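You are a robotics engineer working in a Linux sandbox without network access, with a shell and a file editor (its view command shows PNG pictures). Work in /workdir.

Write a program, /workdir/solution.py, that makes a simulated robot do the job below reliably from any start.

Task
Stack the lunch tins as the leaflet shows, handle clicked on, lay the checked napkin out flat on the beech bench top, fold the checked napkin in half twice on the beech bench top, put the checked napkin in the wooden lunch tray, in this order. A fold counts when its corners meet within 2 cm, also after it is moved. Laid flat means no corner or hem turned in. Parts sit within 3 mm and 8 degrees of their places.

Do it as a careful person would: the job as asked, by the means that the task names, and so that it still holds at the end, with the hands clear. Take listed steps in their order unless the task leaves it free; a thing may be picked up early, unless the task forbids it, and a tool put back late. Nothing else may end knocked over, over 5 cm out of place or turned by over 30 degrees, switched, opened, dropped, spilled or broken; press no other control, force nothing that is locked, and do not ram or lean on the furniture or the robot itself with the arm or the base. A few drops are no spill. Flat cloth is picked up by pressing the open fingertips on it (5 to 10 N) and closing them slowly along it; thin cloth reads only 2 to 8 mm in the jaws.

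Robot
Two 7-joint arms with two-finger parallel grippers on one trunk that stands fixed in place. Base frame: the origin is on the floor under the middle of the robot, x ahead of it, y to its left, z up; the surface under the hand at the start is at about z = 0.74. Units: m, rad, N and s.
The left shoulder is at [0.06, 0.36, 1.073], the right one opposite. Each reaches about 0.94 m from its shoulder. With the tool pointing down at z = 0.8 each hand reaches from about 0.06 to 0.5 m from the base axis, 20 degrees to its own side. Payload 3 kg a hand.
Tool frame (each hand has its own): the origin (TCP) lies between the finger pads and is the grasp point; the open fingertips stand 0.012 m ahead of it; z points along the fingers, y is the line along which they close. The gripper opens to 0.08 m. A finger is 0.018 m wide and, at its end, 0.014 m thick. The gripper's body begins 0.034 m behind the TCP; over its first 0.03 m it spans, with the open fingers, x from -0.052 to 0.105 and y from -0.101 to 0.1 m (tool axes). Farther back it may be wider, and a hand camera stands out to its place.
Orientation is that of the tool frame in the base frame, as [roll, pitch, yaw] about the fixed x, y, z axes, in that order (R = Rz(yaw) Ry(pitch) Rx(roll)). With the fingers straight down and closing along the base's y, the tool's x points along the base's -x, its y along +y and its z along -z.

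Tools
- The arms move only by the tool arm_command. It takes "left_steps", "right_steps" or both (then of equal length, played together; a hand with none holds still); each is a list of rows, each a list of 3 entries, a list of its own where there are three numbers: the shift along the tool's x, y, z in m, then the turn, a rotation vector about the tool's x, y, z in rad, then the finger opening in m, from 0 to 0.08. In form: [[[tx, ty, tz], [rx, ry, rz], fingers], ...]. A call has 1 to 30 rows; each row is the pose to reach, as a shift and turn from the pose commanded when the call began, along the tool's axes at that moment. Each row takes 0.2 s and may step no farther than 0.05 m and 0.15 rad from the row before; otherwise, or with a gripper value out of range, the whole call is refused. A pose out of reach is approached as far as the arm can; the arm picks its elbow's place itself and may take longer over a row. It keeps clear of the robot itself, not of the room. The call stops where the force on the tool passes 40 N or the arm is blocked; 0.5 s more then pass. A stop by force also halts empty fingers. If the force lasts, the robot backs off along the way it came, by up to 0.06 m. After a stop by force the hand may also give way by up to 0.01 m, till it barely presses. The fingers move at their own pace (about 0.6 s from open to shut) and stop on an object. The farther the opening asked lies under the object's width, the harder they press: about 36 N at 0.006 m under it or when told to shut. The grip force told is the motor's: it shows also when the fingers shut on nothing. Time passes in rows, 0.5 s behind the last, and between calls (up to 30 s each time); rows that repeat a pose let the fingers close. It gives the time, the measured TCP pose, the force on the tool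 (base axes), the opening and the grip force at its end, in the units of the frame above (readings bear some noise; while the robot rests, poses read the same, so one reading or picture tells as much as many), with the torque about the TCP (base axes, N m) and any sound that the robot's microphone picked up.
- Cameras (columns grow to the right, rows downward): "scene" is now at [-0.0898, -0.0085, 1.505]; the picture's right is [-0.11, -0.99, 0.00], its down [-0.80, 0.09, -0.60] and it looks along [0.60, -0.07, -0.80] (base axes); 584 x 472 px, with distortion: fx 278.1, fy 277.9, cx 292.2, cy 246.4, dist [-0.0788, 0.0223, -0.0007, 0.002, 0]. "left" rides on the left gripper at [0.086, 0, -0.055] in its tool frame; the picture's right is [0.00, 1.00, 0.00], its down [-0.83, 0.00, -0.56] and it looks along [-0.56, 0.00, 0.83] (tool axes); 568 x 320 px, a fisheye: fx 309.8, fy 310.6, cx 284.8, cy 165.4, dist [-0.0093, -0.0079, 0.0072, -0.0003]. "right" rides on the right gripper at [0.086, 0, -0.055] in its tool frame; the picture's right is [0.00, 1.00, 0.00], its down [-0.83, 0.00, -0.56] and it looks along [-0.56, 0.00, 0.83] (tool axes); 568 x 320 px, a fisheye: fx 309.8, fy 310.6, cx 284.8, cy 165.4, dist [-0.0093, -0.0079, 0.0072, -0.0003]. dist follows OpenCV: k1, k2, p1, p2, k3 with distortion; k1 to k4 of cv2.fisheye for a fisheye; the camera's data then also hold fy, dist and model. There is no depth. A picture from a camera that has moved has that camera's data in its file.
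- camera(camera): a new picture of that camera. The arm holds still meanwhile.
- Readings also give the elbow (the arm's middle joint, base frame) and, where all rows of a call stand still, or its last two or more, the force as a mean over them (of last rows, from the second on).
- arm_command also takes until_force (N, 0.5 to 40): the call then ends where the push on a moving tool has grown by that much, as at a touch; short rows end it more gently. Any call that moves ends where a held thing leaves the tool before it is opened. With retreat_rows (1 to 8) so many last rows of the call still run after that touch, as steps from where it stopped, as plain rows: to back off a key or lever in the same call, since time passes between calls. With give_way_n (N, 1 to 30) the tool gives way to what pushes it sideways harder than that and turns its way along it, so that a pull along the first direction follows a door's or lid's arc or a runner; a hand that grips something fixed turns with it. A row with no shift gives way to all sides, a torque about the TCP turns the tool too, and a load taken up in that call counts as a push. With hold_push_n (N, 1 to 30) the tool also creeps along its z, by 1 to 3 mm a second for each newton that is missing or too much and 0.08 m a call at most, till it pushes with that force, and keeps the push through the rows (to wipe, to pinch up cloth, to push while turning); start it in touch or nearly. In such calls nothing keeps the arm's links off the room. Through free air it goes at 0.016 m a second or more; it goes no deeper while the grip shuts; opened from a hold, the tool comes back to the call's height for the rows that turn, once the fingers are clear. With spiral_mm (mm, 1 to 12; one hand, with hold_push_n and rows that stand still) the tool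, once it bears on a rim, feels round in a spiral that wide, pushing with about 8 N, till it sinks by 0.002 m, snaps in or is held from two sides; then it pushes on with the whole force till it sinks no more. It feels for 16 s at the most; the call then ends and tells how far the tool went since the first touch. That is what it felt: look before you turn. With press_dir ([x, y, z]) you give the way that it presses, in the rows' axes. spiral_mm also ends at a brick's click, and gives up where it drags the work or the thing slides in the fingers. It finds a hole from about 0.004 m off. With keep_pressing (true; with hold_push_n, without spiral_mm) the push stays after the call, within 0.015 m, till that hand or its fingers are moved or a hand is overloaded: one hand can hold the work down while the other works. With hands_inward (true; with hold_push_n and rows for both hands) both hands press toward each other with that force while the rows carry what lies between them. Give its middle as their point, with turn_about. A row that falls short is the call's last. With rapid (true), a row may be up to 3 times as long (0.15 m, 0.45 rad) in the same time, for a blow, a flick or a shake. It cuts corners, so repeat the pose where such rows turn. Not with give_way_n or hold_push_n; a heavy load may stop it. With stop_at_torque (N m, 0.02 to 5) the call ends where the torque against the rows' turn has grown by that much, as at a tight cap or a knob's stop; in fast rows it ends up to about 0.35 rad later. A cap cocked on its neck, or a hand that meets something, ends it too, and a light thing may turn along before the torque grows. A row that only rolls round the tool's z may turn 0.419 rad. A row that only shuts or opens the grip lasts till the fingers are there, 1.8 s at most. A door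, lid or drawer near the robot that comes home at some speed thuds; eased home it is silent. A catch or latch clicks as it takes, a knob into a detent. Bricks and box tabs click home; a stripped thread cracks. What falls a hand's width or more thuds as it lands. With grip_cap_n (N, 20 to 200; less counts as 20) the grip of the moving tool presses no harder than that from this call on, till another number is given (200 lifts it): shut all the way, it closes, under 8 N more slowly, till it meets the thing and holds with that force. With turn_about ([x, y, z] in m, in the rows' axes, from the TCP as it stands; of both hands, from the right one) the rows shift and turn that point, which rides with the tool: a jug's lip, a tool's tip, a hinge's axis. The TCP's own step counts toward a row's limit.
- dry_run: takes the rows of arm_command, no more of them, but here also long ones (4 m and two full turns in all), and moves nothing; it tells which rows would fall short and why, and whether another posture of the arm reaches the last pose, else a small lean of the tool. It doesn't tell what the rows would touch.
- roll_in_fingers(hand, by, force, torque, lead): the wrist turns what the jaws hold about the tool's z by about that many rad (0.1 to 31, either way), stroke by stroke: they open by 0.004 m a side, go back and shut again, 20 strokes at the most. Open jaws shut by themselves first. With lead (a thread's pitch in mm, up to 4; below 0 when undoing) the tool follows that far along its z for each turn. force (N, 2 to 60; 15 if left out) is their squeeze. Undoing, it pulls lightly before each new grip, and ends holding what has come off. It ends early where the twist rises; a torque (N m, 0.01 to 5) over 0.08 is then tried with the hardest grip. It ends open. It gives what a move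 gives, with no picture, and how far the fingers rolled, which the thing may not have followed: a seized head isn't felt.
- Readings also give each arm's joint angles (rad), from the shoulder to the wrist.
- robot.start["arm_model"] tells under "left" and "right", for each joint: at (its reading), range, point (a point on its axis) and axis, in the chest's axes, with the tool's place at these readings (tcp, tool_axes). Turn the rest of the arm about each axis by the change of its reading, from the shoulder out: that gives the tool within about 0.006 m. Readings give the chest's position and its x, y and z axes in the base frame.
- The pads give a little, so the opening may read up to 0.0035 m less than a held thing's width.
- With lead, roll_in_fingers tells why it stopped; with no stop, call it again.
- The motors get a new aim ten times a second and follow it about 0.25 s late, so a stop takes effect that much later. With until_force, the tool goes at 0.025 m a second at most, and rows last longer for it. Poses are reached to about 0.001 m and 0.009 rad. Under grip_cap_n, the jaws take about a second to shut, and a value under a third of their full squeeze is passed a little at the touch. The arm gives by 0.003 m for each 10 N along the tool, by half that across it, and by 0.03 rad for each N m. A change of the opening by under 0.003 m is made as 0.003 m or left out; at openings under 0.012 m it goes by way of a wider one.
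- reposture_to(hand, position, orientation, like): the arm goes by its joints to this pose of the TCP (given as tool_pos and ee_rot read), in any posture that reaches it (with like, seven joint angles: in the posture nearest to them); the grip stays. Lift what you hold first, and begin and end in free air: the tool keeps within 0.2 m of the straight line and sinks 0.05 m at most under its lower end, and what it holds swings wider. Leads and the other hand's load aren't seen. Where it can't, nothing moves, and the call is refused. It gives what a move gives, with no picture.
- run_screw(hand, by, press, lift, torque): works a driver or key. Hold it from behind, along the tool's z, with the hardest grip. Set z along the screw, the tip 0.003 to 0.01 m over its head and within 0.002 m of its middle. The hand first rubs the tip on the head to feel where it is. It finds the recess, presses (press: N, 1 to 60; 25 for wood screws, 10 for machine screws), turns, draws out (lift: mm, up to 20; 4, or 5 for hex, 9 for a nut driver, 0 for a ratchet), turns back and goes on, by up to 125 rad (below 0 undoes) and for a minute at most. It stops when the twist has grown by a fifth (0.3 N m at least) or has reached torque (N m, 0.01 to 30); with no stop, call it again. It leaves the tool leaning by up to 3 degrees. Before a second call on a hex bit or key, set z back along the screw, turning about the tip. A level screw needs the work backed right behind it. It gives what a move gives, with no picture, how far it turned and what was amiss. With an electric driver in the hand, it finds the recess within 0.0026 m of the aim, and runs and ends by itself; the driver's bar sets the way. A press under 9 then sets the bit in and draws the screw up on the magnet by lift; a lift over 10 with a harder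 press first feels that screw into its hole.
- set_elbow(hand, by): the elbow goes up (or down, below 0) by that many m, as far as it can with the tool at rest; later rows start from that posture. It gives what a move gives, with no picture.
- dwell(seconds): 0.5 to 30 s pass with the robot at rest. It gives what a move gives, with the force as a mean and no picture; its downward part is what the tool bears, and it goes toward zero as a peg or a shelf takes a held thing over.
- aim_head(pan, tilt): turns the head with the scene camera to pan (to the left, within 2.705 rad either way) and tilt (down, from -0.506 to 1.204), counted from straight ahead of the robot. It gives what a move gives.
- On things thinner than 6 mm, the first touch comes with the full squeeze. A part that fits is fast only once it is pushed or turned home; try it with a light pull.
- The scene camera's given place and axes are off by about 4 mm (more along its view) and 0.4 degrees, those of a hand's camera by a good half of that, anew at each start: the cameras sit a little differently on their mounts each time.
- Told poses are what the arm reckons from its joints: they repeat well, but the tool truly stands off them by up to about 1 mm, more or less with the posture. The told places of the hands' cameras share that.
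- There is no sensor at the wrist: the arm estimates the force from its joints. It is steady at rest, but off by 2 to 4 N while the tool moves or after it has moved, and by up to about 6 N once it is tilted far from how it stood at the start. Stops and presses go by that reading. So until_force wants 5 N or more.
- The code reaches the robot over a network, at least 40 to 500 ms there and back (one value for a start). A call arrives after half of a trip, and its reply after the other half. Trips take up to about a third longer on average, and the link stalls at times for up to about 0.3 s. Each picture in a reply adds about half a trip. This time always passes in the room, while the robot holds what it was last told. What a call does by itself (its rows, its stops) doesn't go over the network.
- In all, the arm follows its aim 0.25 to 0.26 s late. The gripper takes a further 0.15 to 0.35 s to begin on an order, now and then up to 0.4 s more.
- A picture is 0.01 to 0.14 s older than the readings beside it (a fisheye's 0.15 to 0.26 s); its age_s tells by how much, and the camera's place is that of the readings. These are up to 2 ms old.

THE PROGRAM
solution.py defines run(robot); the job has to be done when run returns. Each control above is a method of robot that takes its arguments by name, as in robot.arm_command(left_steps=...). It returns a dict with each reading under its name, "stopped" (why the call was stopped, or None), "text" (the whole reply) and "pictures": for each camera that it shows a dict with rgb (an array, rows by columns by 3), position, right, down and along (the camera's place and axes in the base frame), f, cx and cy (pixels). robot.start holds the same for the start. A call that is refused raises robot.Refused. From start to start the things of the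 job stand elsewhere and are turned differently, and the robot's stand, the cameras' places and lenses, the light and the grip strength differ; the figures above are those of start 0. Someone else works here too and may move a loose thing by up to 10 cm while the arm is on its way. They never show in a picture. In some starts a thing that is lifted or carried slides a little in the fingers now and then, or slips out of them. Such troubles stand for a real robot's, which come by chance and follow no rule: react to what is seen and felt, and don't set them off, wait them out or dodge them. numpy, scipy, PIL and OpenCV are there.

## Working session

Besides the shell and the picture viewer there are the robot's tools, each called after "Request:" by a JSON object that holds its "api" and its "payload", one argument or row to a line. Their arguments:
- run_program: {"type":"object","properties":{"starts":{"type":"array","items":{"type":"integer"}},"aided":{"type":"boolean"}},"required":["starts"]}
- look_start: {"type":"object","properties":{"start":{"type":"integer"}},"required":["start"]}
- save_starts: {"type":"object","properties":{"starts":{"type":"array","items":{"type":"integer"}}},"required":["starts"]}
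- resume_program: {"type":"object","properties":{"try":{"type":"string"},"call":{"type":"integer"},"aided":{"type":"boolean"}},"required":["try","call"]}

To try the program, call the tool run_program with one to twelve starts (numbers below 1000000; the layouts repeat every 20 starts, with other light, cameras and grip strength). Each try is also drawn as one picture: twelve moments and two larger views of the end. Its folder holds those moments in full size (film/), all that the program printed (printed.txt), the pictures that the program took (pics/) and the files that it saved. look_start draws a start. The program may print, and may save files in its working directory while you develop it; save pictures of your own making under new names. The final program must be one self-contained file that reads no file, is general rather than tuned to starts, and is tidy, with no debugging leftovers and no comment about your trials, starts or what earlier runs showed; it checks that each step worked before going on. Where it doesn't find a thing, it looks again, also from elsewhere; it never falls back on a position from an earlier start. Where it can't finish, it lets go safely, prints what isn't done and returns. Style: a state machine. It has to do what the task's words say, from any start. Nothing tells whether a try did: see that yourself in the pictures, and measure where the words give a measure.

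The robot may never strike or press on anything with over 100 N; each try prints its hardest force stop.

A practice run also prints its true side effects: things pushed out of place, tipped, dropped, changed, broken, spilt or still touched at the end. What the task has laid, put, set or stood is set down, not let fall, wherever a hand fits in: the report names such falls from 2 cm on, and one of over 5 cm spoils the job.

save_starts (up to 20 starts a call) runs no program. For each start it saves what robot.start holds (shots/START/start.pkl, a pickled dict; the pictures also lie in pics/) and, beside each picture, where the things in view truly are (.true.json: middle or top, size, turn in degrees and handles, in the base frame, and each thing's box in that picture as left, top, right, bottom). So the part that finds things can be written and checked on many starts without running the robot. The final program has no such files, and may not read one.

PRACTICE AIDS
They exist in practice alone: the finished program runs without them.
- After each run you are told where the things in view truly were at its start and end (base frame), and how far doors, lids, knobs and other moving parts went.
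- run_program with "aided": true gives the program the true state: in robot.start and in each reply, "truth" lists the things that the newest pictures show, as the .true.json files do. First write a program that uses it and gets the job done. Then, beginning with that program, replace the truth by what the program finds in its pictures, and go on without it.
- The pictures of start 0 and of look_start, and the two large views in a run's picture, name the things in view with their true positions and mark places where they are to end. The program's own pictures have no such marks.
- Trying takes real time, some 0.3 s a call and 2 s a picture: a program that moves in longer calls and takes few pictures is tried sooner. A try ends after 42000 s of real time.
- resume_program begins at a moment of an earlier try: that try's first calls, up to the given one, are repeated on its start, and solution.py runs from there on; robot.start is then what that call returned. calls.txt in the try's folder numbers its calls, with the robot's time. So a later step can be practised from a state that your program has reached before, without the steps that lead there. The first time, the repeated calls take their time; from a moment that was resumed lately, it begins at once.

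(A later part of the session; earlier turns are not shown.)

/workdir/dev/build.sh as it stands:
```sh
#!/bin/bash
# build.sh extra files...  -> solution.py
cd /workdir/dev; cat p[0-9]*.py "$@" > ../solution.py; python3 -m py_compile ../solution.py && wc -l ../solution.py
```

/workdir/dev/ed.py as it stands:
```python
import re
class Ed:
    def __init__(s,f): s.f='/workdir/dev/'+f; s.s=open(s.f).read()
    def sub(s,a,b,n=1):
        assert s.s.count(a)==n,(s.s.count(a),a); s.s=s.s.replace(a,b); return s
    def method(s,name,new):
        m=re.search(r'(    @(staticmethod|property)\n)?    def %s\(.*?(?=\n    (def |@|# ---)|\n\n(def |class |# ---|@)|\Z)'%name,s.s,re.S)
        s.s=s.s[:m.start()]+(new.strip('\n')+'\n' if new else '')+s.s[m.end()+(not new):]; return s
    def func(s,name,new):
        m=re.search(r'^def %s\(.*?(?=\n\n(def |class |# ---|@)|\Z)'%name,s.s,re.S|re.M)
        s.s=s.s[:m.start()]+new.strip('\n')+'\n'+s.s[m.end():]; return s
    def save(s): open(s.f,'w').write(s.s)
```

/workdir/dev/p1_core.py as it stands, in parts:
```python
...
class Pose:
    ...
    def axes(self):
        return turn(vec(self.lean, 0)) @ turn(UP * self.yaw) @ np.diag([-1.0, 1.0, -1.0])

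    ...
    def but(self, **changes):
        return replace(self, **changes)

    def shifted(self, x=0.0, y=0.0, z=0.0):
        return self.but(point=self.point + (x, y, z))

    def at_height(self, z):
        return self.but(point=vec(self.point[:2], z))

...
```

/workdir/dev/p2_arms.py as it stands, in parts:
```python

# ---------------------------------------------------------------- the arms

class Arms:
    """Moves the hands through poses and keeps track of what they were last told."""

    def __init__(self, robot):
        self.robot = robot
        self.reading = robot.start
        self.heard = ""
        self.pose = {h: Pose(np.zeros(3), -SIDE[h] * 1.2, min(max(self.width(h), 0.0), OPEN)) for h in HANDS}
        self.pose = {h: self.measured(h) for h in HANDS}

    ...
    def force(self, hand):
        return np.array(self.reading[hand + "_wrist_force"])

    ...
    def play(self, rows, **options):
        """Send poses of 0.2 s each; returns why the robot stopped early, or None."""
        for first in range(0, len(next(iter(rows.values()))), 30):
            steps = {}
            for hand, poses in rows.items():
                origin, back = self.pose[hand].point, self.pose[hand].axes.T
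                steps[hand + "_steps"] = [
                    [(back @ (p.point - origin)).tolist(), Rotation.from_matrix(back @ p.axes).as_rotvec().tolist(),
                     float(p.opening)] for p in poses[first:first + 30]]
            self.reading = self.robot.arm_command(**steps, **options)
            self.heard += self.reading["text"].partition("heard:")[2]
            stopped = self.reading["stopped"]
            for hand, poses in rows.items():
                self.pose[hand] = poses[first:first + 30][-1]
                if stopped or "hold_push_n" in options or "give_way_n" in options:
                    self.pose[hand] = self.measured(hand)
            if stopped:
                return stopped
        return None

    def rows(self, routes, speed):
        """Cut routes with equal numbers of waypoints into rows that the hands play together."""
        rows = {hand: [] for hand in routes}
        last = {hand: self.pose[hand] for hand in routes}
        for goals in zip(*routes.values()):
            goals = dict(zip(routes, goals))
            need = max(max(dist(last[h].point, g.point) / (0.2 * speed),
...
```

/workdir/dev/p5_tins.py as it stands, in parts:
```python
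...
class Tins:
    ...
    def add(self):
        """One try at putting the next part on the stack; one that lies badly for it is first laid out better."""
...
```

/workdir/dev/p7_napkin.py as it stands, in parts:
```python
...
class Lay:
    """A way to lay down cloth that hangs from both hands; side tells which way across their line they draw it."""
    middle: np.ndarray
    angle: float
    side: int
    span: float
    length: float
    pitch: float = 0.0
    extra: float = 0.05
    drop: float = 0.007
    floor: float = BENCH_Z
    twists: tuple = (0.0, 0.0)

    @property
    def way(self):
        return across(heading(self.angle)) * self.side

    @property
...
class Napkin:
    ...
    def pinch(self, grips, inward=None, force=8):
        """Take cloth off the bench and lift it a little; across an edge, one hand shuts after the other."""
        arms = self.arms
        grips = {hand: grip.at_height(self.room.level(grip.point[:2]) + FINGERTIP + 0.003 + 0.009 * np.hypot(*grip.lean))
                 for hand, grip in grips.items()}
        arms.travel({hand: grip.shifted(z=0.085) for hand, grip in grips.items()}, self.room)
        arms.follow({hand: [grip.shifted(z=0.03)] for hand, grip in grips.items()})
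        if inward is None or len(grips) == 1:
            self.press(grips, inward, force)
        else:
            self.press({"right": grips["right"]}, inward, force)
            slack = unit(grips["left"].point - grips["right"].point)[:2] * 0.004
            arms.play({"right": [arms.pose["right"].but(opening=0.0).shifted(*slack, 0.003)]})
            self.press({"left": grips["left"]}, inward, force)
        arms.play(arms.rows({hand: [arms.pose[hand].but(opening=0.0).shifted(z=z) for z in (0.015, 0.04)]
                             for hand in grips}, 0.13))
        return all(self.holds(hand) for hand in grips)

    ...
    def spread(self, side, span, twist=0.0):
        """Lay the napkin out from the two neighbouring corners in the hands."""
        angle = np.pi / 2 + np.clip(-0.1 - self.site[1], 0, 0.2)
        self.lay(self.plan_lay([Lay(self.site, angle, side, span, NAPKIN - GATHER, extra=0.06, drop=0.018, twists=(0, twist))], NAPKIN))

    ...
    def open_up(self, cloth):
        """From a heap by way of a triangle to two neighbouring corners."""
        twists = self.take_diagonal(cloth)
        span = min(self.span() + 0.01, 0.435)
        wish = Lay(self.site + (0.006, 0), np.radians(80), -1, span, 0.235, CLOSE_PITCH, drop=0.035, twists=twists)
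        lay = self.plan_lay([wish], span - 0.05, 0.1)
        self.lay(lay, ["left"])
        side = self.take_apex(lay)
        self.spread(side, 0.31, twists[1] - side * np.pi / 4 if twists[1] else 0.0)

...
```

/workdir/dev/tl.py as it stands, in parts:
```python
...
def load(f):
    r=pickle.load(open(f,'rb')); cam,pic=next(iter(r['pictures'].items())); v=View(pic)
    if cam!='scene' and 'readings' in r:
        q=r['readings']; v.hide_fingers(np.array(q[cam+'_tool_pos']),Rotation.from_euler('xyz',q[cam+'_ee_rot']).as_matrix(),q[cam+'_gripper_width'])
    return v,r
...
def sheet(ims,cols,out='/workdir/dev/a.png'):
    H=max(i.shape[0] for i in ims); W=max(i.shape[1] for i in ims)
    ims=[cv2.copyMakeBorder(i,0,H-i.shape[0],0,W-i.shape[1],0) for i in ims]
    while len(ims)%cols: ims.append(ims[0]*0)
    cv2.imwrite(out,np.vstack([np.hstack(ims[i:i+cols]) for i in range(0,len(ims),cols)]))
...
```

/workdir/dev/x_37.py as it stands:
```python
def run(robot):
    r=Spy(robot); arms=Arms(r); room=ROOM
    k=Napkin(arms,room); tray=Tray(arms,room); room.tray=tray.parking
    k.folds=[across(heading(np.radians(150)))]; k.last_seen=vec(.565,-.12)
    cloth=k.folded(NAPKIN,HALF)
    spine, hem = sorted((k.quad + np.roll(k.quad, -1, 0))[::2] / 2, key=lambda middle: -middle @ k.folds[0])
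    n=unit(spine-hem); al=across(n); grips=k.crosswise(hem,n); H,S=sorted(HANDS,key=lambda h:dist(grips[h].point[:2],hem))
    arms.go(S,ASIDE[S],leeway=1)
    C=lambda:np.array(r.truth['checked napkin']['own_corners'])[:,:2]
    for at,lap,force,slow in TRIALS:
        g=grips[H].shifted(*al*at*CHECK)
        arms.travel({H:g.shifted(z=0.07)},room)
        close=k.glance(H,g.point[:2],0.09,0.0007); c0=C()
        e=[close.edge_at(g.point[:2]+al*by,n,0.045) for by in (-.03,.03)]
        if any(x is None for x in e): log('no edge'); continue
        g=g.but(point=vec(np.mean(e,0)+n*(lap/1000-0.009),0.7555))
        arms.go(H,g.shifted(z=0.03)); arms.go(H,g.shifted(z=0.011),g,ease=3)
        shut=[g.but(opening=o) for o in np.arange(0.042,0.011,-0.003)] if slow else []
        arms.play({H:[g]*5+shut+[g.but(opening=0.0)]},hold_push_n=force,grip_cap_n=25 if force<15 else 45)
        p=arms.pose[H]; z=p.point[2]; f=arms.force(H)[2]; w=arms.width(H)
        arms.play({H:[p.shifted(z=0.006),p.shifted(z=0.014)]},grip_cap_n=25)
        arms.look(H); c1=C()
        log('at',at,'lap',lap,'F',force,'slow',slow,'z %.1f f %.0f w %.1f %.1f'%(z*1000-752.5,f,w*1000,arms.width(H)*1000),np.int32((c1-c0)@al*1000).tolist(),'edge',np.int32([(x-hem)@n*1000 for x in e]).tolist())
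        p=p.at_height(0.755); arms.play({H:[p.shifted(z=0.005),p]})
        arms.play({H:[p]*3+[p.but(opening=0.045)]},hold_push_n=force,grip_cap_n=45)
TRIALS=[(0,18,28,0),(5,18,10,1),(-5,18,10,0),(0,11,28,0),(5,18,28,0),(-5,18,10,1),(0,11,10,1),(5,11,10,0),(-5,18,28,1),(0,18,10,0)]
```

```bash
cd /workdir/dev; cat ../runs/037_start10/log.txt; cat > t_crop.py <<'E'
from tl import *
# usage: t_crop.py cols scale x0 x1 y0 y1 files(pkl): crops of upright hand pictures
ims=[]; x0,x1,y0,y1=map(int,sys.argv[3:7])
for f in sys.argv[7:]:
    v,r=load(f); im=(v.rgb[::-1,::-1,::-1] if v.fisheye else v.rgb[...,::-1])[y0:y1,x0:x1]
    im=cv2.resize(im,None,fx=float(sys.argv[2]),fy=float(sys.argv[2]),interpolation=cv2.INTER_CUBIC); cv2.putText(im,f.split('start')[-1][:-4],(3,14),0,.5,(0,255,0)); ims.append(im)
sheet(ims,int(sys.argv[1]))
E
python3 t_crop.py 3 1.6 110 460 0 190 $(ls ../runs/037_start10/*_run.pkl | awk 'NR%2==0')
```

```text
  berth [0.53, -0.325] 0.2 0.0102
folded [-1, 1, 2, -9] 0.9858
at 0 lap 18 F 28 slow 0 z 1.5 f 28 w 2.9 2.5 [-18, -17, 24, 28] edge [-3, -2]
   [16 t=153.9] stopped in row 3 (left hand): the force on the tool passed its limit at 51 N (the readings
```

View /workdir/dev/a.png

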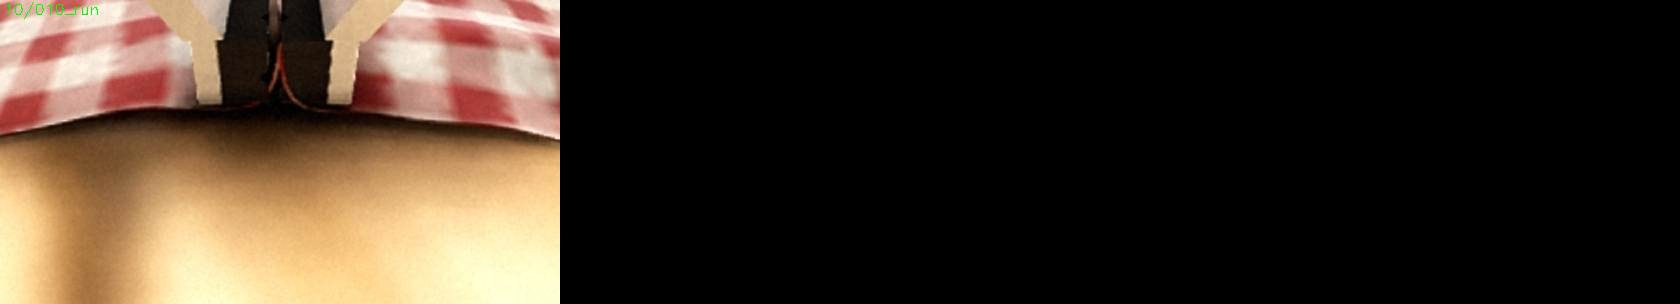

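```bash
cd /workdir; python3 - <<'E'
import pickle,glob
for f in sorted(glob.glob('runs/037_start10/*_run.pkl')):
    r=pickle.load(open(f,'rb'))['readings']; print(f[-12:],r['left_tool_pos'],r['left_wrist_force'])
for f in sorted(glob.glob('runs/033_start10/*_run.pkl'))[:12]:
    r=pickle.load(open(f,'rb'))['readings']; print(f[-12:],r['left_tool_pos'],r['left_wrist_force'], [l for l in r['text'].split('\n') if 'command' in l or 'push' in l])
E
grep -h -B3 "passed its limit" runs/034_start*/log.txt | cut -c1-140
```

```text
/005_run.pkl [0.6055, -0.0419, 0.8217] [0.2, -1.2, -1.2]
/010_run.pkl [0.6087, -0.0384, 0.7541] [0.6, -1.3, 3.9]
/014_run.pkl [0.6626, -0.0744, 0.807] [0.5, -1.1, 0.0]
/005_run.pkl [0.611, -0.033, 0.8221] [-0.5, -1.0, -0.2] []
/008_run.pkl [0.6133, -0.0301, 0.7536] [-1.7, -0.1, 10.1] []
/010_run.pkl [0.6142, -0.0307, 0.7538] [-2.2, -0.4, 8.9] []
/012_run.pkl [0.6144, -0.0307, 0.7538] [0.9, -2.7, 8.9] []
/014_run.pkl [0.6708, -0.0675, 0.8167] [-1.0, 0.3, 0.3] []
/017_run.pkl [0.6655, -0.0798, 0.7542] [-2.0, -0.2, 9.3] []
/019_run.pkl [0.6661, -0.0801, 0.7543] [0.9, -1.4, 9.1] []
/021_run.pkl [0.6661, -0.0801, 0.7543] [1.1, -1.5, 9.1] []
/023_run.pkl [0.5433, 0.0033, 0.817] [-2.0, -1.3, 0.0] []
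/026_run.pkl [0.5429, -0.0031, 0.7539] [-1.0, 0.4, 19.0] []
/028_run.pkl [0.5436, -0.0041, 0.7539] [-1.7, -1.1, 22.7] []
/030_run.pkl [0.5446, -0.0038, 0.7539] [1.5, -2.7, 20.1] []
   [114 t=206] press [('r', 11.0, 14.1, 2)]
   [120 t=218.2] close_look open 0.44 top 0.774 [[632,-224,0],[440,-30,7],[529,-288,21],[533,-221,1]] P70,99
   [124 t=227] press [('r', 1.9, 15.6, 4)]
   [124 t=226.8] stopped in row 5 (right hand): the force on the tool passed its limit at 48 N (the reading
--
   [148 t=277.6] take_far_end open 0.20 top 0.888 [[637,-379,13],[635,-445,89],[527,-265,0],[670,-455,86]] P36,100
   [154 t=292.1] take_diagonal open 0.24 top 0.801 [[466,-44,0],[427,-8,31],[515,-224,0],[464,17,23]] P45,61
   [156 t=296.9] close_look open 0.24 top 0.801 [[466,-44,0],[427,-8,31],[515,-224,0],[464,17,23]] P45,61
   [159 t=301.5] stopped in row 4 (right hand): the force on the tool passed its limit at 61 N (the reading
TROUBLE stopped in row 4 (right hand): the force on the tool passed its limit at 61 N (the readings are from []
--
   [210 t=406.8] take_diagonal open 0.26 top 0.788 [[589,-227,0],[486,-249,10],[530,-52,5],[490,-256,5]] P9,103
   [212 t=409.6] close_look open 0.26 top 0.788 [[589,-227,0],[486,-249,10],[530,-52,5],[490,-256,5]] P9,103
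   [216 t=420] press [('r', 1.9, 12.9, 0)]
   [216 t=419.5] stopped in row 11 (right hand): the force on the tool passed its limit at 40 N (the readin
--
flat? 1.0013 0.8391 0.0243 2
   [113 t=205.5] close_look open 0.97 top 0.755 [[730,-219,0],[391,-224,0],[369,117,0],[693,109,0]]
   [118 t=211] press [('r', 15.2, 13.7, -1)]
   [118 t=211.0] stopped in row 7 (right hand): the force on the tool passed its limit at 81 N (the reading
   [119 t=213] press [('r', 1.6, 14.0, -2)]
   [120 t=213.5] stopped in row 1 (right hand): the force on the tool passed its limit at 49 N (the reading
--
   [198 t=356.8] take_apex open 0.44 top 0.791 [[589,180,4],[493,-56,-1],[578,-272,31],[409,-48,0]] P84,234
   [202 t=364] press [('l', 2.0, 14.9, 8)]
  plan [0.545, -0.048] 90.0 1 0.0217
   [205 t=369.8] stopped in row 3 (left hand): the force on the tool passed its limit at 45 N (the readings
TROUBLE stopped in row 3 (left hand): the force on the tool passed its limit at 45 N (the readings are from  []
--
## stack_tins 405.1
  survey 3 [483.7496, 184.1467, 753.2661] 86.5267
  located handle [585.6726, 360.602, 769.3199] 90.488 -89.9883
   [187 t=420.9] stopped in row 2 (left hand): the force on the tool passed its limit at 40 N (the readings
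--
## stack_tins 260.4
  survey 3 [422.7238, 159.8321, 751.4031] -90.0709
  located handle [560.2464, 337.709, 768.5142] 90.0885 -90.2175
   [129 t=275.4] stopped in row 2 (left hand): the force on the tool passed its limit at 66 N (the readings
--
## stack_tins 345.5
  survey 3 [424.538, 159.8409, 751.2606] -90.2209
  located handle [559.6559, 335.9314, 767.1093] 91.5442 -89.8737
   [163 t=360.2] stopped in row 2 (left hand): the force on the tool passed its limit at 40 N (the readings
--
   [139 t=264] press [('r', 1.6, 14.9, 6)]
   [144 t=274.8] take_far_end open 0.41 top 0.871 [[636,-407,0],[673,-538,64],[574,-316,0],[541,-159,4]] P110,150
  span 0.3684 0.9207 0.7854
   [147 t=279.6] stopped in row 3 (left hand): the force on the tool passed its limit at 40 N (the readings
TROUBLE stopped in row 3 (left hand): the force on the tool passed its limit at 40 N (the readings are from  []
```

```bash
cd /workdir; python3 - <<'E'
import pickle,glob
r=pickle.load(open('runs/033_start10/010_run.pkl','rb'))['readings']; print(r['text']); print([k for k in r])
E
grep -n "hold_push\|give_way\|until_force\|measured" dev/p[5789]*.py | cut -c1-190
python3 - <<'E'
import pickle,glob
for f in sorted(glob.glob('/workdir/runs/034_start0/*.pkl')):
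    r=pickle.load(open(f,'rb'))['readings']; print(f.split('/')[-1][:-4],r['left_tool_pos'],r['right_tool_pos'])
E
```

```text
t: 142.2
left_tool_pos: [0.6142, -0.0307, 0.7538]
left_ee_rot: [3.135, -0.001, 1.072]
left_wrist_force: [-2.2, -0.4, 8.9]
left_mean force: [-2.28, -0.12, 9.59]
left_moment: [-0.08, -0.28, -0.02]
left_gripper_width: 0.0029
left_grip_force: 27.9
left_joint angles: [0.712, 0.859, -0.106, 1.642, 0.131, 0.641, -1.532]
left_elbow: [0.2868, 0.175, 1.2171]
right_tool_pos: [0.4503, -0.4992, 1.1488]
right_ee_rot: [-3.141, 0.002, -2.646]
right_wrist_force: [1.0, -1.0, -0.5]
right_mean force: [0.96, -0.98, -0.67]
right_moment: [-0.03, -0.02, -0.14]
right_gripper_width: 0.0799
right_grip_force: 0.1
right_joint angles: [-0.073, -0.468, -0.23, 2.332, -0.106, 1.269, -0.744]
right_elbow: [-0.012, -0.3739, 1.3909]
left joints allow a turn about the tool's z of: [2.618, -4.014]
chest position: [-0.0001, 0.0001, 1.073]
chest axes: [[1.0, 0.0, 0.0002], [0.0, 1.0, 0.0], [-0.0002, 0.0, 1.0]]
head pan, tilt: [0.002, 0.901]
['stopped', 'text', 't', 'left_tool_pos', 'left_ee_rot', 'left_wrist_force', 'left_mean force', 'left_moment', 'left_gripper_width', 'left_grip_force', 'left_joint angles', 'left_elbow', 'right_tool_pos', 'right_ee_rot', 'right_wrist_force', 'right_mean force', 'right_moment', 'right_gripper_width', 'right_grip_force', 'right_joint angles', 'right_elbow', "left joints allow a turn about the tool's z of", 'chest position', 'chest axes', 'head pan, tilt']
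dev/p5_tins.py:191:        self.arms.play(self.arms.rows({"left": [pose.at_height(z)]}, speed), until_force=force)
dev/p5_tins.py:192:        return self.arms.measured("left").point[2]
dev/p5_tins.py:222:        pose = self.arms.measured("left")
dev/p5_tins.py:251:        arms.play({"left": [start] * 4 + [start.shifted(*way * by) for by in np.linspace(0.002, 0.022, 11)]}, hold_push_n=7)
dev/p5_tins.py:257:        pose = self.arms.measured("left")
dev/p5_tins.py:271:            arms.play({"left": [arms.pose["left"]] * 8}, hold_push_n=30, **options)
dev/p7_napkin.py:125:        arms.play(rows, hold_push_n=force, grip_cap_n=25)
dev/p7_napkin.py:127:            arms.play({hand: [arms.pose[hand].but(opening=0.0)] * 3 for hand in grips}, hold_push_n=force)
dev/p7_napkin.py:213:        arms.pose = {hand: arms.measured(hand) for hand in HANDS}
dev/p8_tray.py:45:            if not arms.play(arms.rows({"right": [self.grip(tray, 0.03)]}, 0.05), until_force=9):
dev/p8_tray.py:54:        pose = self.arms.measured("right").but(opening=0.02)
003_run [0.45, 0.5003, 1.1503] [0.4501, -0.5002, 1.1501]
005_search [0.5015, 0.5223, 1.0698] [0.4501, -0.5, 1.1503]
007_survey [0.4595, 0.239, 0.9596] [0.4501, -0.5002, 1.1502]
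009_locate [0.4159, 0.3993, 0.9004] [0.45, -0.5002, 1.1502]
015_put_on [0.4629, 0.2397, 0.9545] [0.4502, -0.5001, 1.15]
021_survey [0.4622, 0.2397, 0.9596] [0.4501, -0.5001, 1.15]
023_locate [0.5449, 0.4155, 0.9001] [0.4502, -0.5002, 1.1499]
031_survey [0.4611, 0.2389, 0.9601] [0.4499, -0.5002, 1.15]
033_search [0.4996, 0.5221, 1.0701] [0.4503, -0.5, 1.1499]
035_locate [0.4986, 0.379, 0.9003] [0.4499, -0.5001, 1.1501]
041_put_on [0.4612, 0.2395, 0.9548] [0.4499, -0.5003, 1.15]
047_survey [0.4624, 0.2394, 0.96] [0.4501, -0.5001, 1.15]
049_locate [0.5444, 0.2562, 0.9001] [0.4499, -0.5, 1.15]
055_put_on [0.4145, 0.2343, 0.9435] [0.4499, -0.4998, 1.1501]
062_survey [0.461, 0.2402, 0.9477] [0.45, -0.5, 1.15]
064_locate [0.5984, 0.4159, 0.8865] [0.4498, -0.4999, 1.1501]
070_put_on [0.4157, 0.2337, 0.9331] [0.4502, -0.5002, 1.1498]
077_survey [0.4625, 0.2391, 0.9729] [0.4501, -0.5, 1.15]
080_locate [0.4505, 0.302, 1.0893] [0.4308, -0.4, 1.049]
082_locate [0.4507, 0.3021, 1.0892] [0.4134, -0.4029, 1.0486]
090_flatten [0.4505, 0.3021, 1.0892] [0.5794, -0.1476, 1.2282]
092_close_look [0.4504, 0.3017, 1.0893] [0.4761, -0.2076, 0.9028]
101_take_far_end [0.4474, -0.0411, 0.968] [0.6367, -0.4607, 0.8672]
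112_take_apex [0.389, -0.03, 0.9348] [0.5948, -0.3212, 0.7848]
123_flatten [0.4491, 0.3017, 1.0991] [0.5591, -0.1471, 1.2245]
125_take_ridge [0.4873, -0.0036, 0.8501] [0.6172, -0.2953, 0.85]
126_take_ridge [0.4873, -0.0036, 0.8501] [0.6172, -0.2953, 0.85]
133_hung [0.5196, 0.0684, 0.9299] [0.7746, -0.0816, 0.9303]
138_folded [0.4524, 0.3029, 1.096] [0.5865, -0.1492, 1.1282]
140_take_ridge [0.6119, -0.0613, 0.8472] [0.5281, -0.2075, 0.8482]
141_take_ridge [0.6119, -0.0613, 0.8472] [0.5281, -0.2075, 0.8482]
148_hung [0.346, -0.1203, 0.9291] [0.4308, -0.2403, 0.9284]
154_folded [0.4519, 0.3018, 1.0972] [0.5733, -0.0689, 0.9969]
156_locate [0.4518, 0.3021, 1.0972] [0.4375, -0.5284, 1.0437]
164_folded [0.4515, 0.3019, 1.0975] [0.5619, -0.0809, 0.998]
166_close_look [0.5265, 0.0618, 0.8687] [0.6694, -0.1182, 0.8683]
167_close_look [0.5265, 0.0618, 0.8687] [0.6694, -0.1182, 0.8683]
177_hung [0.2788, -0.336, 0.923] [0.2786, -0.4669, 0.9214]
183_folded [0.4495, 0.2989, 1.0994] [0.483, -0.4014, 0.9963]
185_locate [0.4499, 0.2989, 1.0993] [0.4699, -0.4026, 1.0439]
193_locate [0.4497, 0.2994, 1.0998] [0.4131, -0.4059, 1.0444]
195_folded [0.4495, 0.2996, 1.1] [0.4281, -0.4057, 0.9966]
```

```bash
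cd /workdir/dev; python3 - <<'E'
from ed import Ed
e=Ed('p2_arms.py')
e.sub('''        self.heard = ""
''','''        self.heard = ""
        self.pressed = set()
''')
e.sub('''            for hand, poses in rows.items():
                self.pose[hand] = poses[first:first + 30][-1]
                if stopped or "hold_push_n" in options or "give_way_n" in options:
                    self.pose[hand] = self.measured(hand)
            if stopped:
                return stopped
        return None
''','''            for hand, poses in rows.items():
                self.keep_track(hand, poses[first:first + 30][-1], stopped, "hold_push_n" in options)
            if stopped:
                return stopped
        return None

    def keep_track(self, hand, goal, stopped, pressing):
        """A press leaves the commanded pose deeper than the hand; it is estimated, and measured once the hand is free."""
        risen = goal.point[2] - self.pose[hand].point[2]
        self.pose[hand] = goal
        measured, fingers = self.measured(hand), goal.axes[:, 2]
        if stopped:
            self.pose[hand] = measured
        elif pressing:
            depth = (measured.point - goal.point - GIVE * self.force(hand)) @ fingers
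            self.pose[hand] = goal.shifted(*depth * fingers)
        elif hand in self.pressed and risen > 0.02:
            self.pose[hand] = goal.but(point=measured.point)
            self.pressed.remove(hand)
        if pressing:
            self.pressed.add(hand)
''')
e.sub('''# ---------------------------------------------------------------- the arms

''','''# ---------------------------------------------------------------- the arms

GIVE = 0.0005


''')
e.save()
E
sed -n 175,311p p5_tins.py
```

```text
    def easiest_grip(self, part, frame, tins=()):
        """In line with the part's holes where there is room for that."""
        yaw = nearest_angle(frame.yaw, -np.pi / 2)
        yaws = yaw + np.pi * np.array([0, 1, -1])
        if part is COVER:
            yaws = -np.pi / 2 + np.array([0, -0.6, -1.2, -1.6, 0.6, 1.2, 2, 3])
        elif part is not GRIP:
            yaws = np.hstack([yaws + twist for twist in (0, -0.5, 0.5, -0.9, 0.9)])
        return best((self.grip(part, frame, yaw) for yaw in yaws), lambda grip: self.grip_margin(grip, tins), 0.003)[0]

    def holds(self, part):
        return self.arms.pose["left"].opening == 0 and abs(self.arms.width("left") - part.thickness) < 0.0015 + 0.15 * part.thickness

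    def lower(self, pose, z, force=7, speed=0.05):
        """Down till the hand meets something; gives the height where it did, or that of the end of the way."""
        self.arms.play(self.arms.rows({"left": [pose.at_height(z)]}, speed), until_force=force)
        return self.arms.measured("left").point[2]

    def let_go(self, part):
        pose = self.arms.pose["left"].but(opening=part.thickness + 0.016)
        self.arms.play({"left": [pose] * 3})
        self.carrying = None
        self.arms.go("left", pose.shifted(z=0.015), pose.shifted(z=0.05))

    def pick(self, part, frame, grip):
        """Take a part; tells whether the jaws have it."""
        arms = self.arms
        grip = grip.at_height(BOARD_Z + part.foot + part.hold[2])
        arms.go("left", grip.at_height(arms.pose["left"].point[2]))
        arms.go("left", grip.shifted(z=0.024), speed=GENTLY)
        on_bench = self.room.board.gap(frame.point[:2]) > -0.04 and (part is GRIP or frame.point[2] < BOARD_Z + part.foot - 0.006)
        z = self.lower(grip, grip.point[2] - (BOARD_Z - BENCH_Z) * on_bench, 8, 0.017 if part is GRIP else 0.05)
        if z > grip.point[2] + 0.004:
            arms.go("left", grip.shifted(z=0.05))
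            return False
        grip = grip.at_height(z + 0.0025 * bool(arms.reading["stopped"]))
        arms.play({"left": [grip, grip.but(opening=0.0)]}, grip_cap_n=60)
        log('  jaws', arms.width("left"), z)
        if not self.holds(part):
            self.let_go(part)
            return False
        self.carrying = part, nearest_angle(grip.yaw - frame.yaw, 0)
        return True

    def in_jaws(self, part):
        """Where a part is if it sits in the jaws as it should."""
        pose = self.arms.measured("left")
        axes = pose.axes * (-1, 1, -1)
        return Frame(pose.point - axes @ part.hold, axes)

    def set_down(self):
        """Put what the hand has on the freest place of the board, turned so that it is easy to take."""
        part, twist = self.carrying
        if self.holds(part):
            board, way = self.room.board, heading(self.room.board.yaw)
            others = [frame for frame in (self.base, *self.rough.values()) if frame]
            places = [upright(board.centre + way * a + across(way) * b, BOARD_Z + part.foot, -np.pi / 2)
                      for a, b in product(np.linspace(-0.09, 0.09, 7), repeat=2)]
            yaws = (-2.7, -2.7) if part is COVER else (twist - np.pi / 2, -np.pi / 2)
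            place = max(places, key=lambda place: min(
                *(self.grip_margin(self.grip(part, place, yaw)) for yaw in yaws),
                *(dist(place.point[:2], other.point[:2]) - 0.125 for other in others)))
            grip = self.grip(part, place, yaws[0]).but(opening=0.0)
            self.fly(grip.at_height(CARRY_Z))
            self.lower(grip, grip.point[2] - 0.015, 8)
            self.rough[part.name] = self.in_jaws(part)
        self.let_go(part)

    def roll_handle(self):
        """Tip the handle that was just set down over by a quarter turn, with one fingertip pressed on its top."""
        arms = self.arms
        way = -across(heading(arms.pose["left"].yaw))
        start = arms.pose["left"].but(opening=0.04).shifted(*-way * 0.021).at_height(BOARD_Z + 0.018 + FINGERTIP)
        arms.go("left", start.at_height(arms.pose["left"].point[2]), start.shifted(z=0.02), start.shifted(z=0.002), ease=4)
        start = arms.pose["left"]
        arms.play({"left": [start] * 4 + [start.shifted(*way * by) for by in np.linspace(0.002, 0.022, 11)]}, hold_push_n=7)
        log('  rolled', arms.pose["left"].point[2] - BOARD_Z - FINGERTIP, arms.force("left"))
        arms.go("left", arms.pose["left"].shifted(*way * 0.008, 0.01), arms.pose["left"].shifted(*way * 0.012, 0.05), speed=GENTLY)

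    def over_seat(self, part, held):
        """The pose of the hand that puts the held part upright on its seat."""
        pose = self.arms.measured("left")
        twist = nearest_angle(self.base.yaw, -np.pi / 2) - pose.yaw
        if part is not COVER:
            twist = nearest_angle(self.base.yaw - held.yaw, twist)
        goal = pose.but(yaw=pose.yaw + twist, lean=(0.0, 0.0), opening=0.0)
        goal = goal.but(lean=np.cross(held.carried(pose, goal).axes[:, 2], UP)[:2])
        return goal.shifted(*self.base.point + UP * part.level - held.carried(pose, goal).point)

    def press_home(self, part):
        """Press the lid or the handle in, feeling round for the seat where it stays high; tells whether it went home."""
        arms = self.arms
        for attempt in range(3):
            high = self.in_jaws(part).point[2] > BOARD_Z + part.level + 0.005
            options = {"spiral_mm": 3} if high or attempt == 2 else {}
            arms.play({"left": [arms.pose["left"]] * 8}, hold_push_n=30, **options)
            log('  press', arms.heard[:6], self.in_jaws(part).point[2] - BOARD_Z - part.level, arms.force("left"), [l for l in arms.reading["text"].split('\n') if 'piral' in l or 'felt' in l or 'touch' in l] if options else '')
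            if "snap" in arms.heard or part is COVER and self.in_jaws(part).point[2] < BOARD_Z + part.level + 0.001:
                return True
        return False

    def put_on(self, part):
        """Bring the held part over the stack, see how it sits in the jaws, and lower it; tells whether it went home."""
        arms = self.arms
        clear = ROD_TOP + 0.012 + part.foot - part.level
        self.fly(self.over_seat(part, self.in_jaws(part)).shifted(z=clear))
        for _ in range(3):
            edges = Edges(arms.look("left"))
            held = self.holds(part) and self.in_hand(edges, part)
            if not held or not self.stack_stands_below(edges, part, held):
                return False
            seat = self.over_seat(part, held)
            entry = seat.shifted(z=0.02 if part is COVER else max(ROD_TOP + 0.02 - part.level, 0.02))
            arms.go("left", seat.shifted(z=clear), entry, entry, speed=GENTLY)
            arms.heard = ""
            z = self.lower(seat, seat.point[2] - 0.008)
            log('  down', (z - seat.point[2]) * 1000, self.in_jaws(part).point[2] - BOARD_Z - part.level)
            if arms.reading["stopped"] and z < seat.point[2] + (0.017 if part is GRIP else 0.007) and self.holds(part):
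                if part.shape is TIN or self.press_home(part) or part is COVER:
                    self.let_go(part)
                    return True
            arms.go("left", arms.pose["left"].at_height(seat.point[2] + clear), speed=GENTLY)
        return False

    def add(self):
        """One try at putting the next part on the stack; one that lies badly for it is first laid out better."""
        part = PARTS[self.top + 1]
        frame, edges = self.locate(part)
        tins = [rim for rim in find_rims(edges, frame.point[:2], 0.17, BOARD_Z + RED.foot) if dist(rim.point, frame.point) > 0.05]
        if not self.pick(part, frame, self.easiest_grip(part, frame, tins)):
            self.misses.append(frame.point)
        elif part is GRIP and not lies_upright(edges.view, frame):
            self.set_down()
            self.roll_handle()
        elif part.shape is TIN and abs(self.carrying[1]) > 0.1 or not self.put_on(part):
            self.set_down()
```

```bash
cd /workdir/dev; sed -n 1,175p p5_tins.py
```

```text
# ---------------------------------------------------------------- stacking the tins

CARRY_Z = 0.97
GENTLY = 0.06


@dataclass(frozen=True)
class Part:
    """How a part looks and is held; its frame is foot above the board when it lies there, and level when stacked."""
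    name: str
    shape: np.ndarray
    foot: float
    level: float
    hold: tuple
    opening: float
    thickness: float


GREEN = Part("green", TIN, 0.04, 0.04, (0, 0.0467, -0.007), 0.026, 0.0036)
YELLOW = replace(GREEN, name="yellow", foot=0.045, level=0.08)
RED = replace(YELLOW, name="red", level=0.12)
COVER = Part("lid", LID, 0.009, 0.123, (0, 0, 0.018), 0.04, 0.017)
GRIP = Part("handle", HANDLE, 0.016, 0.162, (0, 0, -0.001), 0.045, 0.017)
PARTS = GREEN, YELLOW, RED, COVER, GRIP


class Tins:
    """Builds the stack on the carrier with the left hand."""

    def __init__(self, arms, room):
        self.arms, self.room = arms, room
        self.furniture = room.posts
        self.top = 0
        self.base = None
        self.camera_error = np.zeros(3)
        self.rough = {}
        self.misses = []
        self.carrying = None

    # ------------------------------------------------------------ looking

    def fly(self, pose):
        """Up to a safe height, across and down."""
        ends = self.arms.pose["left"], pose
        high = [self.outward(p.at_height(max(p.point[2], CARRY_Z))) for p in ends]
        self.arms.go("left", ends[0].shifted(z=0.05 * (ends[0].point[2] < 0.9)), *high, pose)

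    @staticmethod
    def outward(pose):
        """The pose moved away from the shoulder as far as the arm needs to be at ease."""
        way = (pose.point - SHOULDER["left"])[:2]
        return pose.shifted(*unit(way) * max(0.34 - np.linalg.norm(way), 0))

    def look_from(self, pose):
        self.fly(self.outward(pose.but(opening=OPEN)))
        return Edges(self.arms.look("left"))

    def find(self, edges, part, near, half, stacked=False):
        """A part that lies loose, or on top of the stack, round a place; tins go by colour unless the place is narrow."""
        z = BOARD_Z + (part.level if stacked else part.foot)
        if part is COVER:
            found = find_lids(edges, near, half + 0.03, z, 0.26 if half < 0.05 else 0.42)
        elif part is GRIP:
            levels = [(z, -1, 0.005)] + [(z - 0.011, -0.02, 1)] * (not stacked)
            found = [(strength, frame) for level, least, most in levels
                     for strength, frame in find_handles(edges, near, half + 0.07, level)
                     if stacked or least < self.room.board.gap(frame.point[:2]) < most]
            found = [frame for _, frame in sorted(found, key=lambda entry: -entry[0])]
        else:
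            found = [rim for rim in find_rims(edges, near, half + 0.06, z)
                     if half < 0.05 or wall_colour(edges.view, rim) == part.name]
        others = self.furniture if stacked else self.room.posts
        found = [frame for frame in found if dist(frame.point[:2], near) < half and abs(frame.point[2] - z) < 0.021
                 and frame.point[0] > self.room.near
                 and np.linalg.norm(others[:, :2] - frame.point[:2], axis=1).min(initial=1) > 0.03]
        if not found:
            return None
        frame = min(found, key=lambda frame: sum(dist(frame.point, miss) < 0.02 for miss in self.misses))
        if part is GRIP or part is COVER and not stacked:
            return frame
        marks = rods(part.level) if stacked else EYELETS
        unmoved = stacked and self.base and dist(frame.point[:2], self.base.point[:2]) < 0.005
        frame = Frame(frame.point, self.base.axes) if unmoved else edges.turned(marks, frame)
        return edges.fit(np.vstack([LID if part is COVER else RIM, marks]), frame, STANDING, 3)

    def search(self, parts, stacked=False):
        """Look over the board from one side after another till one of the parts shows."""
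        board = self.room.board.centre
        for yaw, back in ((-1.57, 0.19), (-2.6, 0.1), (-0.4, 0.1), (-1.57, 0.05)):
            edges = self.look_from(Pose(vec(board - heading(yaw) * back + (0.03, 0), 1.07), yaw))
            self.rough = {part.name: self.find(edges, part, board, 0.38) for part in PARTS[self.top + 1:]}
            for part in parts:
                frame = self.find(edges, part, board, 0.38, True) if stacked else self.rough.pop(part.name)
                if frame:
                    return frame
        raise Trouble(f"the {parts[-1].name} part is not to be seen")

    def survey(self):
        """Find the stack and see how far it has grown, with the camera turned as it is when a part is put on."""
        tops = range(min(self.top + 1, len(PARTS) - 1) if self.base else 0, -1, -1)
        for attempt in range(4):
            place = self.base if self.base and not attempt else self.search([PARTS[k] for k in tops], True)
            yaw = nearest_angle(place.yaw, -np.pi / 2)
            edges = self.look_from(self.grip(RED, place, yaw).at_height(max(0.96, BOARD_Z + PARTS[tops[0]].level + 0.07)))
            for top in tops:
                frame = self.find(edges, PARTS[top], place.point[:2], 0.03, True)
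                if frame:
                    self.top, self.base = top, frame.moved(-UP * PARTS[top].level, np.zeros(3))
                    posts = [vec(end[:2], 0.008, BOARD_Z + ROD_TOP + 0.005) for end in self.base.place(RODS)]
                    posts.append(vec(frame.point[:2], TIN_RADIUS, BOARD_Z + PARTS[top].level + 0.003))
                    self.room.posts = np.vstack([self.furniture, *posts])
                    log('  survey', top, self.base.point * 1000, np.degrees(self.base.yaw))
                    return
        raise Trouble("the stack is not to be seen")

    def locate(self, part):
        """A loose part as seen from close by, and the edges in that picture."""
        for _ in range(4):
            rough = self.rough.pop(part.name, None) or self.search([part])
            over = self.easiest_grip(part, rough)
            edges = self.look_from(over.at_height(0.9 if self.room.clearance(over.at_height(0.9)) > 0.03 else 0.94))
            frame = self.find(edges, part, rough.point[:2], 0.03)
            if frame:
                log('  located', part.name, frame.point * 1000, np.degrees(frame.yaw), np.degrees(over.yaw))
                return frame, edges
            self.misses.append(rough.point)
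        raise Trouble(f"the {part.name} part does not stay in view")

    def in_hand(self, edges, part):
        """The held part's frame, or None if it has slid or turned too far; a held tin also shows the camera's error."""
        shape, expected = part.shape, self.in_jaws(part)
        if part is not GRIP:
            foot = ring(-(0.002 if part is COVER else 0.0395) * UP, TIN_RADIUS, 0, 0, 120)
            eye = (edges.view.place - expected.point) @ expected.axes
            shape = np.vstack([shape, foot[foot[:, :2] @ eye[:2] > TIN_RADIUS ** 2]])
        starts = [expected.moved(expected.axes @ (self.camera_error + (x, 0, z)), np.zeros(3))
                  for x, z in ((0, 0), (-0.004, 0), (0.004, 0), (0, -0.004), (0, 0.004))]
        if part is COVER:
            held = edges.fit(shape, starts[0], (0.003, 0.003, 0.001, 0.003, 0.003, 1e-5))
            log('  held', (held.point - starts[0].point) * 1000, edges.strength(shape, held))
            return held if edges.strength(shape, held) > 0.19 else None
        held = max((edges.fit(shape, start, HELD, 10) for start in starts), key=lambda frame: edges.strength(shape, frame))
        holes = (SOCKETS if part is GRIP else EYELETS)[:24]
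        log('  held', np.round((held.point - starts[0].point) * 1000, 1), np.round(np.degrees(Rotation.from_matrix(held.axes @ expected.axes.T).as_rotvec()), 1), edges.strength(shape, held), edges.strength(holes, held, 1.5))
        if min(edges.strength(shape, held), edges.strength(holes, held, 1.5)) < 0.42 or held.axes[2, 2] < np.cos(0.1):
            return None
        self.camera_error = (held.point - expected.point) @ expected.axes * (0, 1, 1)
        return held

    def stack_stands_below(self, edges, part, held):
        """Whether the stack still shows in its place behind the held part."""
        half = (0.064, 0.011, 0) if part is GRIP else (0.05, 0.05, 0)
        rim = ring(0, 1, 0, 0, 24)[:, :3] * half
        edges.view.hide(held.place(np.vstack([rim, rim - UP * part.foot])))
        top = PARTS[self.top]
        shape = np.vstack([LID if top is COVER else RIM, rods(top.level)])
        expected = self.base.moved(UP * top.level, np.zeros(3))
        seen = edges.fit(shape, expected, (0.02, 0.02, 1e-5, 1e-5, 1e-5, 0.02), 4)
        log('  below', (seen.point - expected.point) * 1000, edges.strength(shape, seen))
        return edges.strength(shape, seen) > 0.28 and dist(seen.point, expected.point) < 0.004

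    # ------------------------------------------------------------ moving parts

    @staticmethod
    def grip(part, frame, yaw):
        """The pose in which the hand holds a part."""
        return Pose(upright(frame.point[:2], frame.point[2], yaw).place(part.hold), yaw, part.opening)

    def grip_margin(self, grip, tins=()):
        """How far a hand stays from its limits, from the stack, and its outer finger from other tins."""
        return min(self.room.clearance(grip) - 0.01, self.room.ease({"left": grip}) + 0.06,
                   *(dist(grip.point[:2], tin.point[:2]) - TIN_RADIUS - 0.026 for tin in tins), 1)
```

```bash
cd /workdir/dev; python3 - <<'E'
from ed import Ed
e=Ed('p7_napkin.py')
e.sub("drop: float = 0.007","drop: float = 0.004").sub("drop=0.018","drop=0.014").sub("drop=0.035","drop=0.031")
e.sub("FINGERTIP + 0.003 + 0.009","FINGERTIP + 0.0015 + 0.009")
e.save()
e=Ed('x_37.py')
e.sub("p.shifted(z=0.006),p.shifted(z=0.014)]","p.at_height(0.756),p.at_height(0.772)]")
e.sub("z=p.point[2];","z=arms.measured(H).point[2];")
e.sub("p=p.at_height(0.755); arms.play({H:[p.shifted(z=0.005),p]})","p=p.at_height(0.755); arms.play({H:[p.shifted(z=0.008),p.shifted(z=0.002),p]})")
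e.sub("np.int32([(x-hem)@n*1000 for x in e]).tolist())","np.int32([(x-hem)@n*1000 for x in e]).tolist(),'lift',arms.measured(H).point[2])")
e.sub("0.7555","0.755")
e.sub("TRIALS=[(0,18,28,0),","TRIALS=[(0,18,10,0),").sub(",(0,18,10,0)]",",(0,18,28,0)]")
e.save()
E
./build.sh dbg.py x_room.py x_37.py
```

```text
2026 ../solution.py
```

Request:
{"api": "resume_program", "payload": {
  "try": "029_start10",
  "call": 65,
  "aided": true
}}

```text
start 10: the program ran to its end; ended at 259 s after 86 calls; force stops 0; side effects: lunch napkin is still touched; picture: runs/038_start10/film.png
truly, at the start (base frame, m): green lunch carrier middle [0.339, 0.278, 0.831], turned -87.0 degrees; yellow enamel tin middle [0.305, 0.441, 0.774], turned -87.0 degrees; red enamel tin middle [0.435, 0.448, 0.774], turned -87.0 degrees; white enamel lid middle [0.468, 0.285, 0.767], turned -87.0 degrees; wooden carrier handle middle [0.554, 0.426, 0.76], turned -92.0 degrees; checked napkin middle [0.44, -0.031, 0.77], its own corners [[0.474, -0.049, 0.741], [0.427, -0.156, 0.741], [0.501, -0.035, 0.786], [0.366, 0.106, 0.768]], 20% lying open; beech bench top top [0.58, -0.03, 0.74], turned -90.0 degrees; lunch tray top [0.359, -0.342, 0.745], turned -98.0 degrees; brown prep board middle [0.404, 0.364, 0.746], turned -87.0 degrees; lunch tins leaflet middle [0.776, 0.318, 0.873], turned -79.0 degrees; wooden lunch tray middle [0.359, -0.342, 0.755], turned -98.0 degrees; oblong dish middle [0.61, -0.46, 0.75], turned -90.0 degrees; olive soap middle [0.69, -0.46, 0.754], turned -90.0 degrees
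truly, at the end (base frame, m): green lunch carrier middle [0.339, 0.278, 0.831], turned -87.0 degrees; yellow enamel tin middle [0.305, 0.441, 0.774], turned -87.0 degrees; red enamel tin middle [0.435, 0.448, 0.774], turned -87.0 degrees; white enamel lid middle [0.468, 0.285, 0.767], turned -87.0 degrees; wooden carrier handle middle [0.554, 0.426, 0.76], turned -92.0 degrees; checked napkin middle [0.59, -0.083, 0.744], its own corners [[0.758, -0.069, 0.742], [0.751, -0.075, 0.741], [0.475, 0.062, 0.741], [0.526, 0.078, 0.741]], 47% lying open; beech bench top top [0.58, -0.03, 0.74], turned -90.0 degrees; lunch tray top [0.393, -0.502, 0.745], turned -90.0 degrees; lunch tins leaflet middle [0.776, 0.318, 0.873], turned -79.0 degrees; wooden lunch tray middle [0.393, -0.502, 0.755], turned -90.0 degrees; oblong dish middle [0.61, -0.46, 0.75], turned -90.0 degrees; brown prep board middle [0.404, 0.364, 0.746], turned -87.0 degrees; olive soap middle [0.69, -0.46, 0.754], turned -90.0 degrees
```

```bash
cd /workdir/dev; cat ../runs/038_start10/log.txt; python3 t_crop.py 3 1.6 110 460 0 190 $(python3 - <<'E'
import pickle,glob
print(*[f for f in sorted(glob.glob('../runs/038_start10/*_run.pkl')) if pickle.load(open(f,'rb'))['readings']['left_gripper_width']<0.01])
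E
)
```

```text
  berth [0.485, -0.31] 0.0 0.0111
folded [0, 1, 2, -8] 0.9873
at 0 lap 18 F 10 slow 0 z 1.4 f 10 w 3.6 3.2 [-18, -19, 21, 25] edge [-3, -3] lift 0.7713
at 5 lap 18 F 10 slow 1 z 1.4 f 9 w 2.9 2.9 [-21, -23, 19, 20] edge [-5, -4] lift 0.7693
   [27 t=167.9] stopped in row 2 (left hand): the held thing left the tool; the commanded pose is now the 
at -5 lap 18 F 10 slow 0 z 1.4 f 10 w 0.0 0.0 [0, 1, 9, 11] edge [-15, -14] lift 0.7718
at 0 lap 11 F 28 slow 0 z 1.5 f 28 w 2.2 1.8 [-6, -4, 15, 20] edge [-14, -8] lift 0.7702
at 5 lap 18 F 28 slow 0 z 1.5 f 27 w 2.2 2.2 [-22, -9, 0, 9] edge [-12, -14] lift 0.767
at -5 lap 18 F 10 slow 1 z 1.6 f 10 w 1.4 1.4 [1, 0, 0, 23] edge [-24, -20] lift 0.7713
at 0 lap 11 F 10 slow 1 z 1.2 f 9 w 1.8 1.8 [-10, 0, 16, 16] edge [-24, -20] lift 0.7711
at 5 lap 11 F 10 slow 0 z 1.6 f 10 w 2.9 2.9 [-17, -16, 14, 25] edge [-22, -26] lift 0.7707
no edge
at 0 lap 18 F 28 slow 0 z 1.5 f 28 w 3.2 2.9 [-29, -34, 2, 16] edge [-33, -16] lift 0.7677
```

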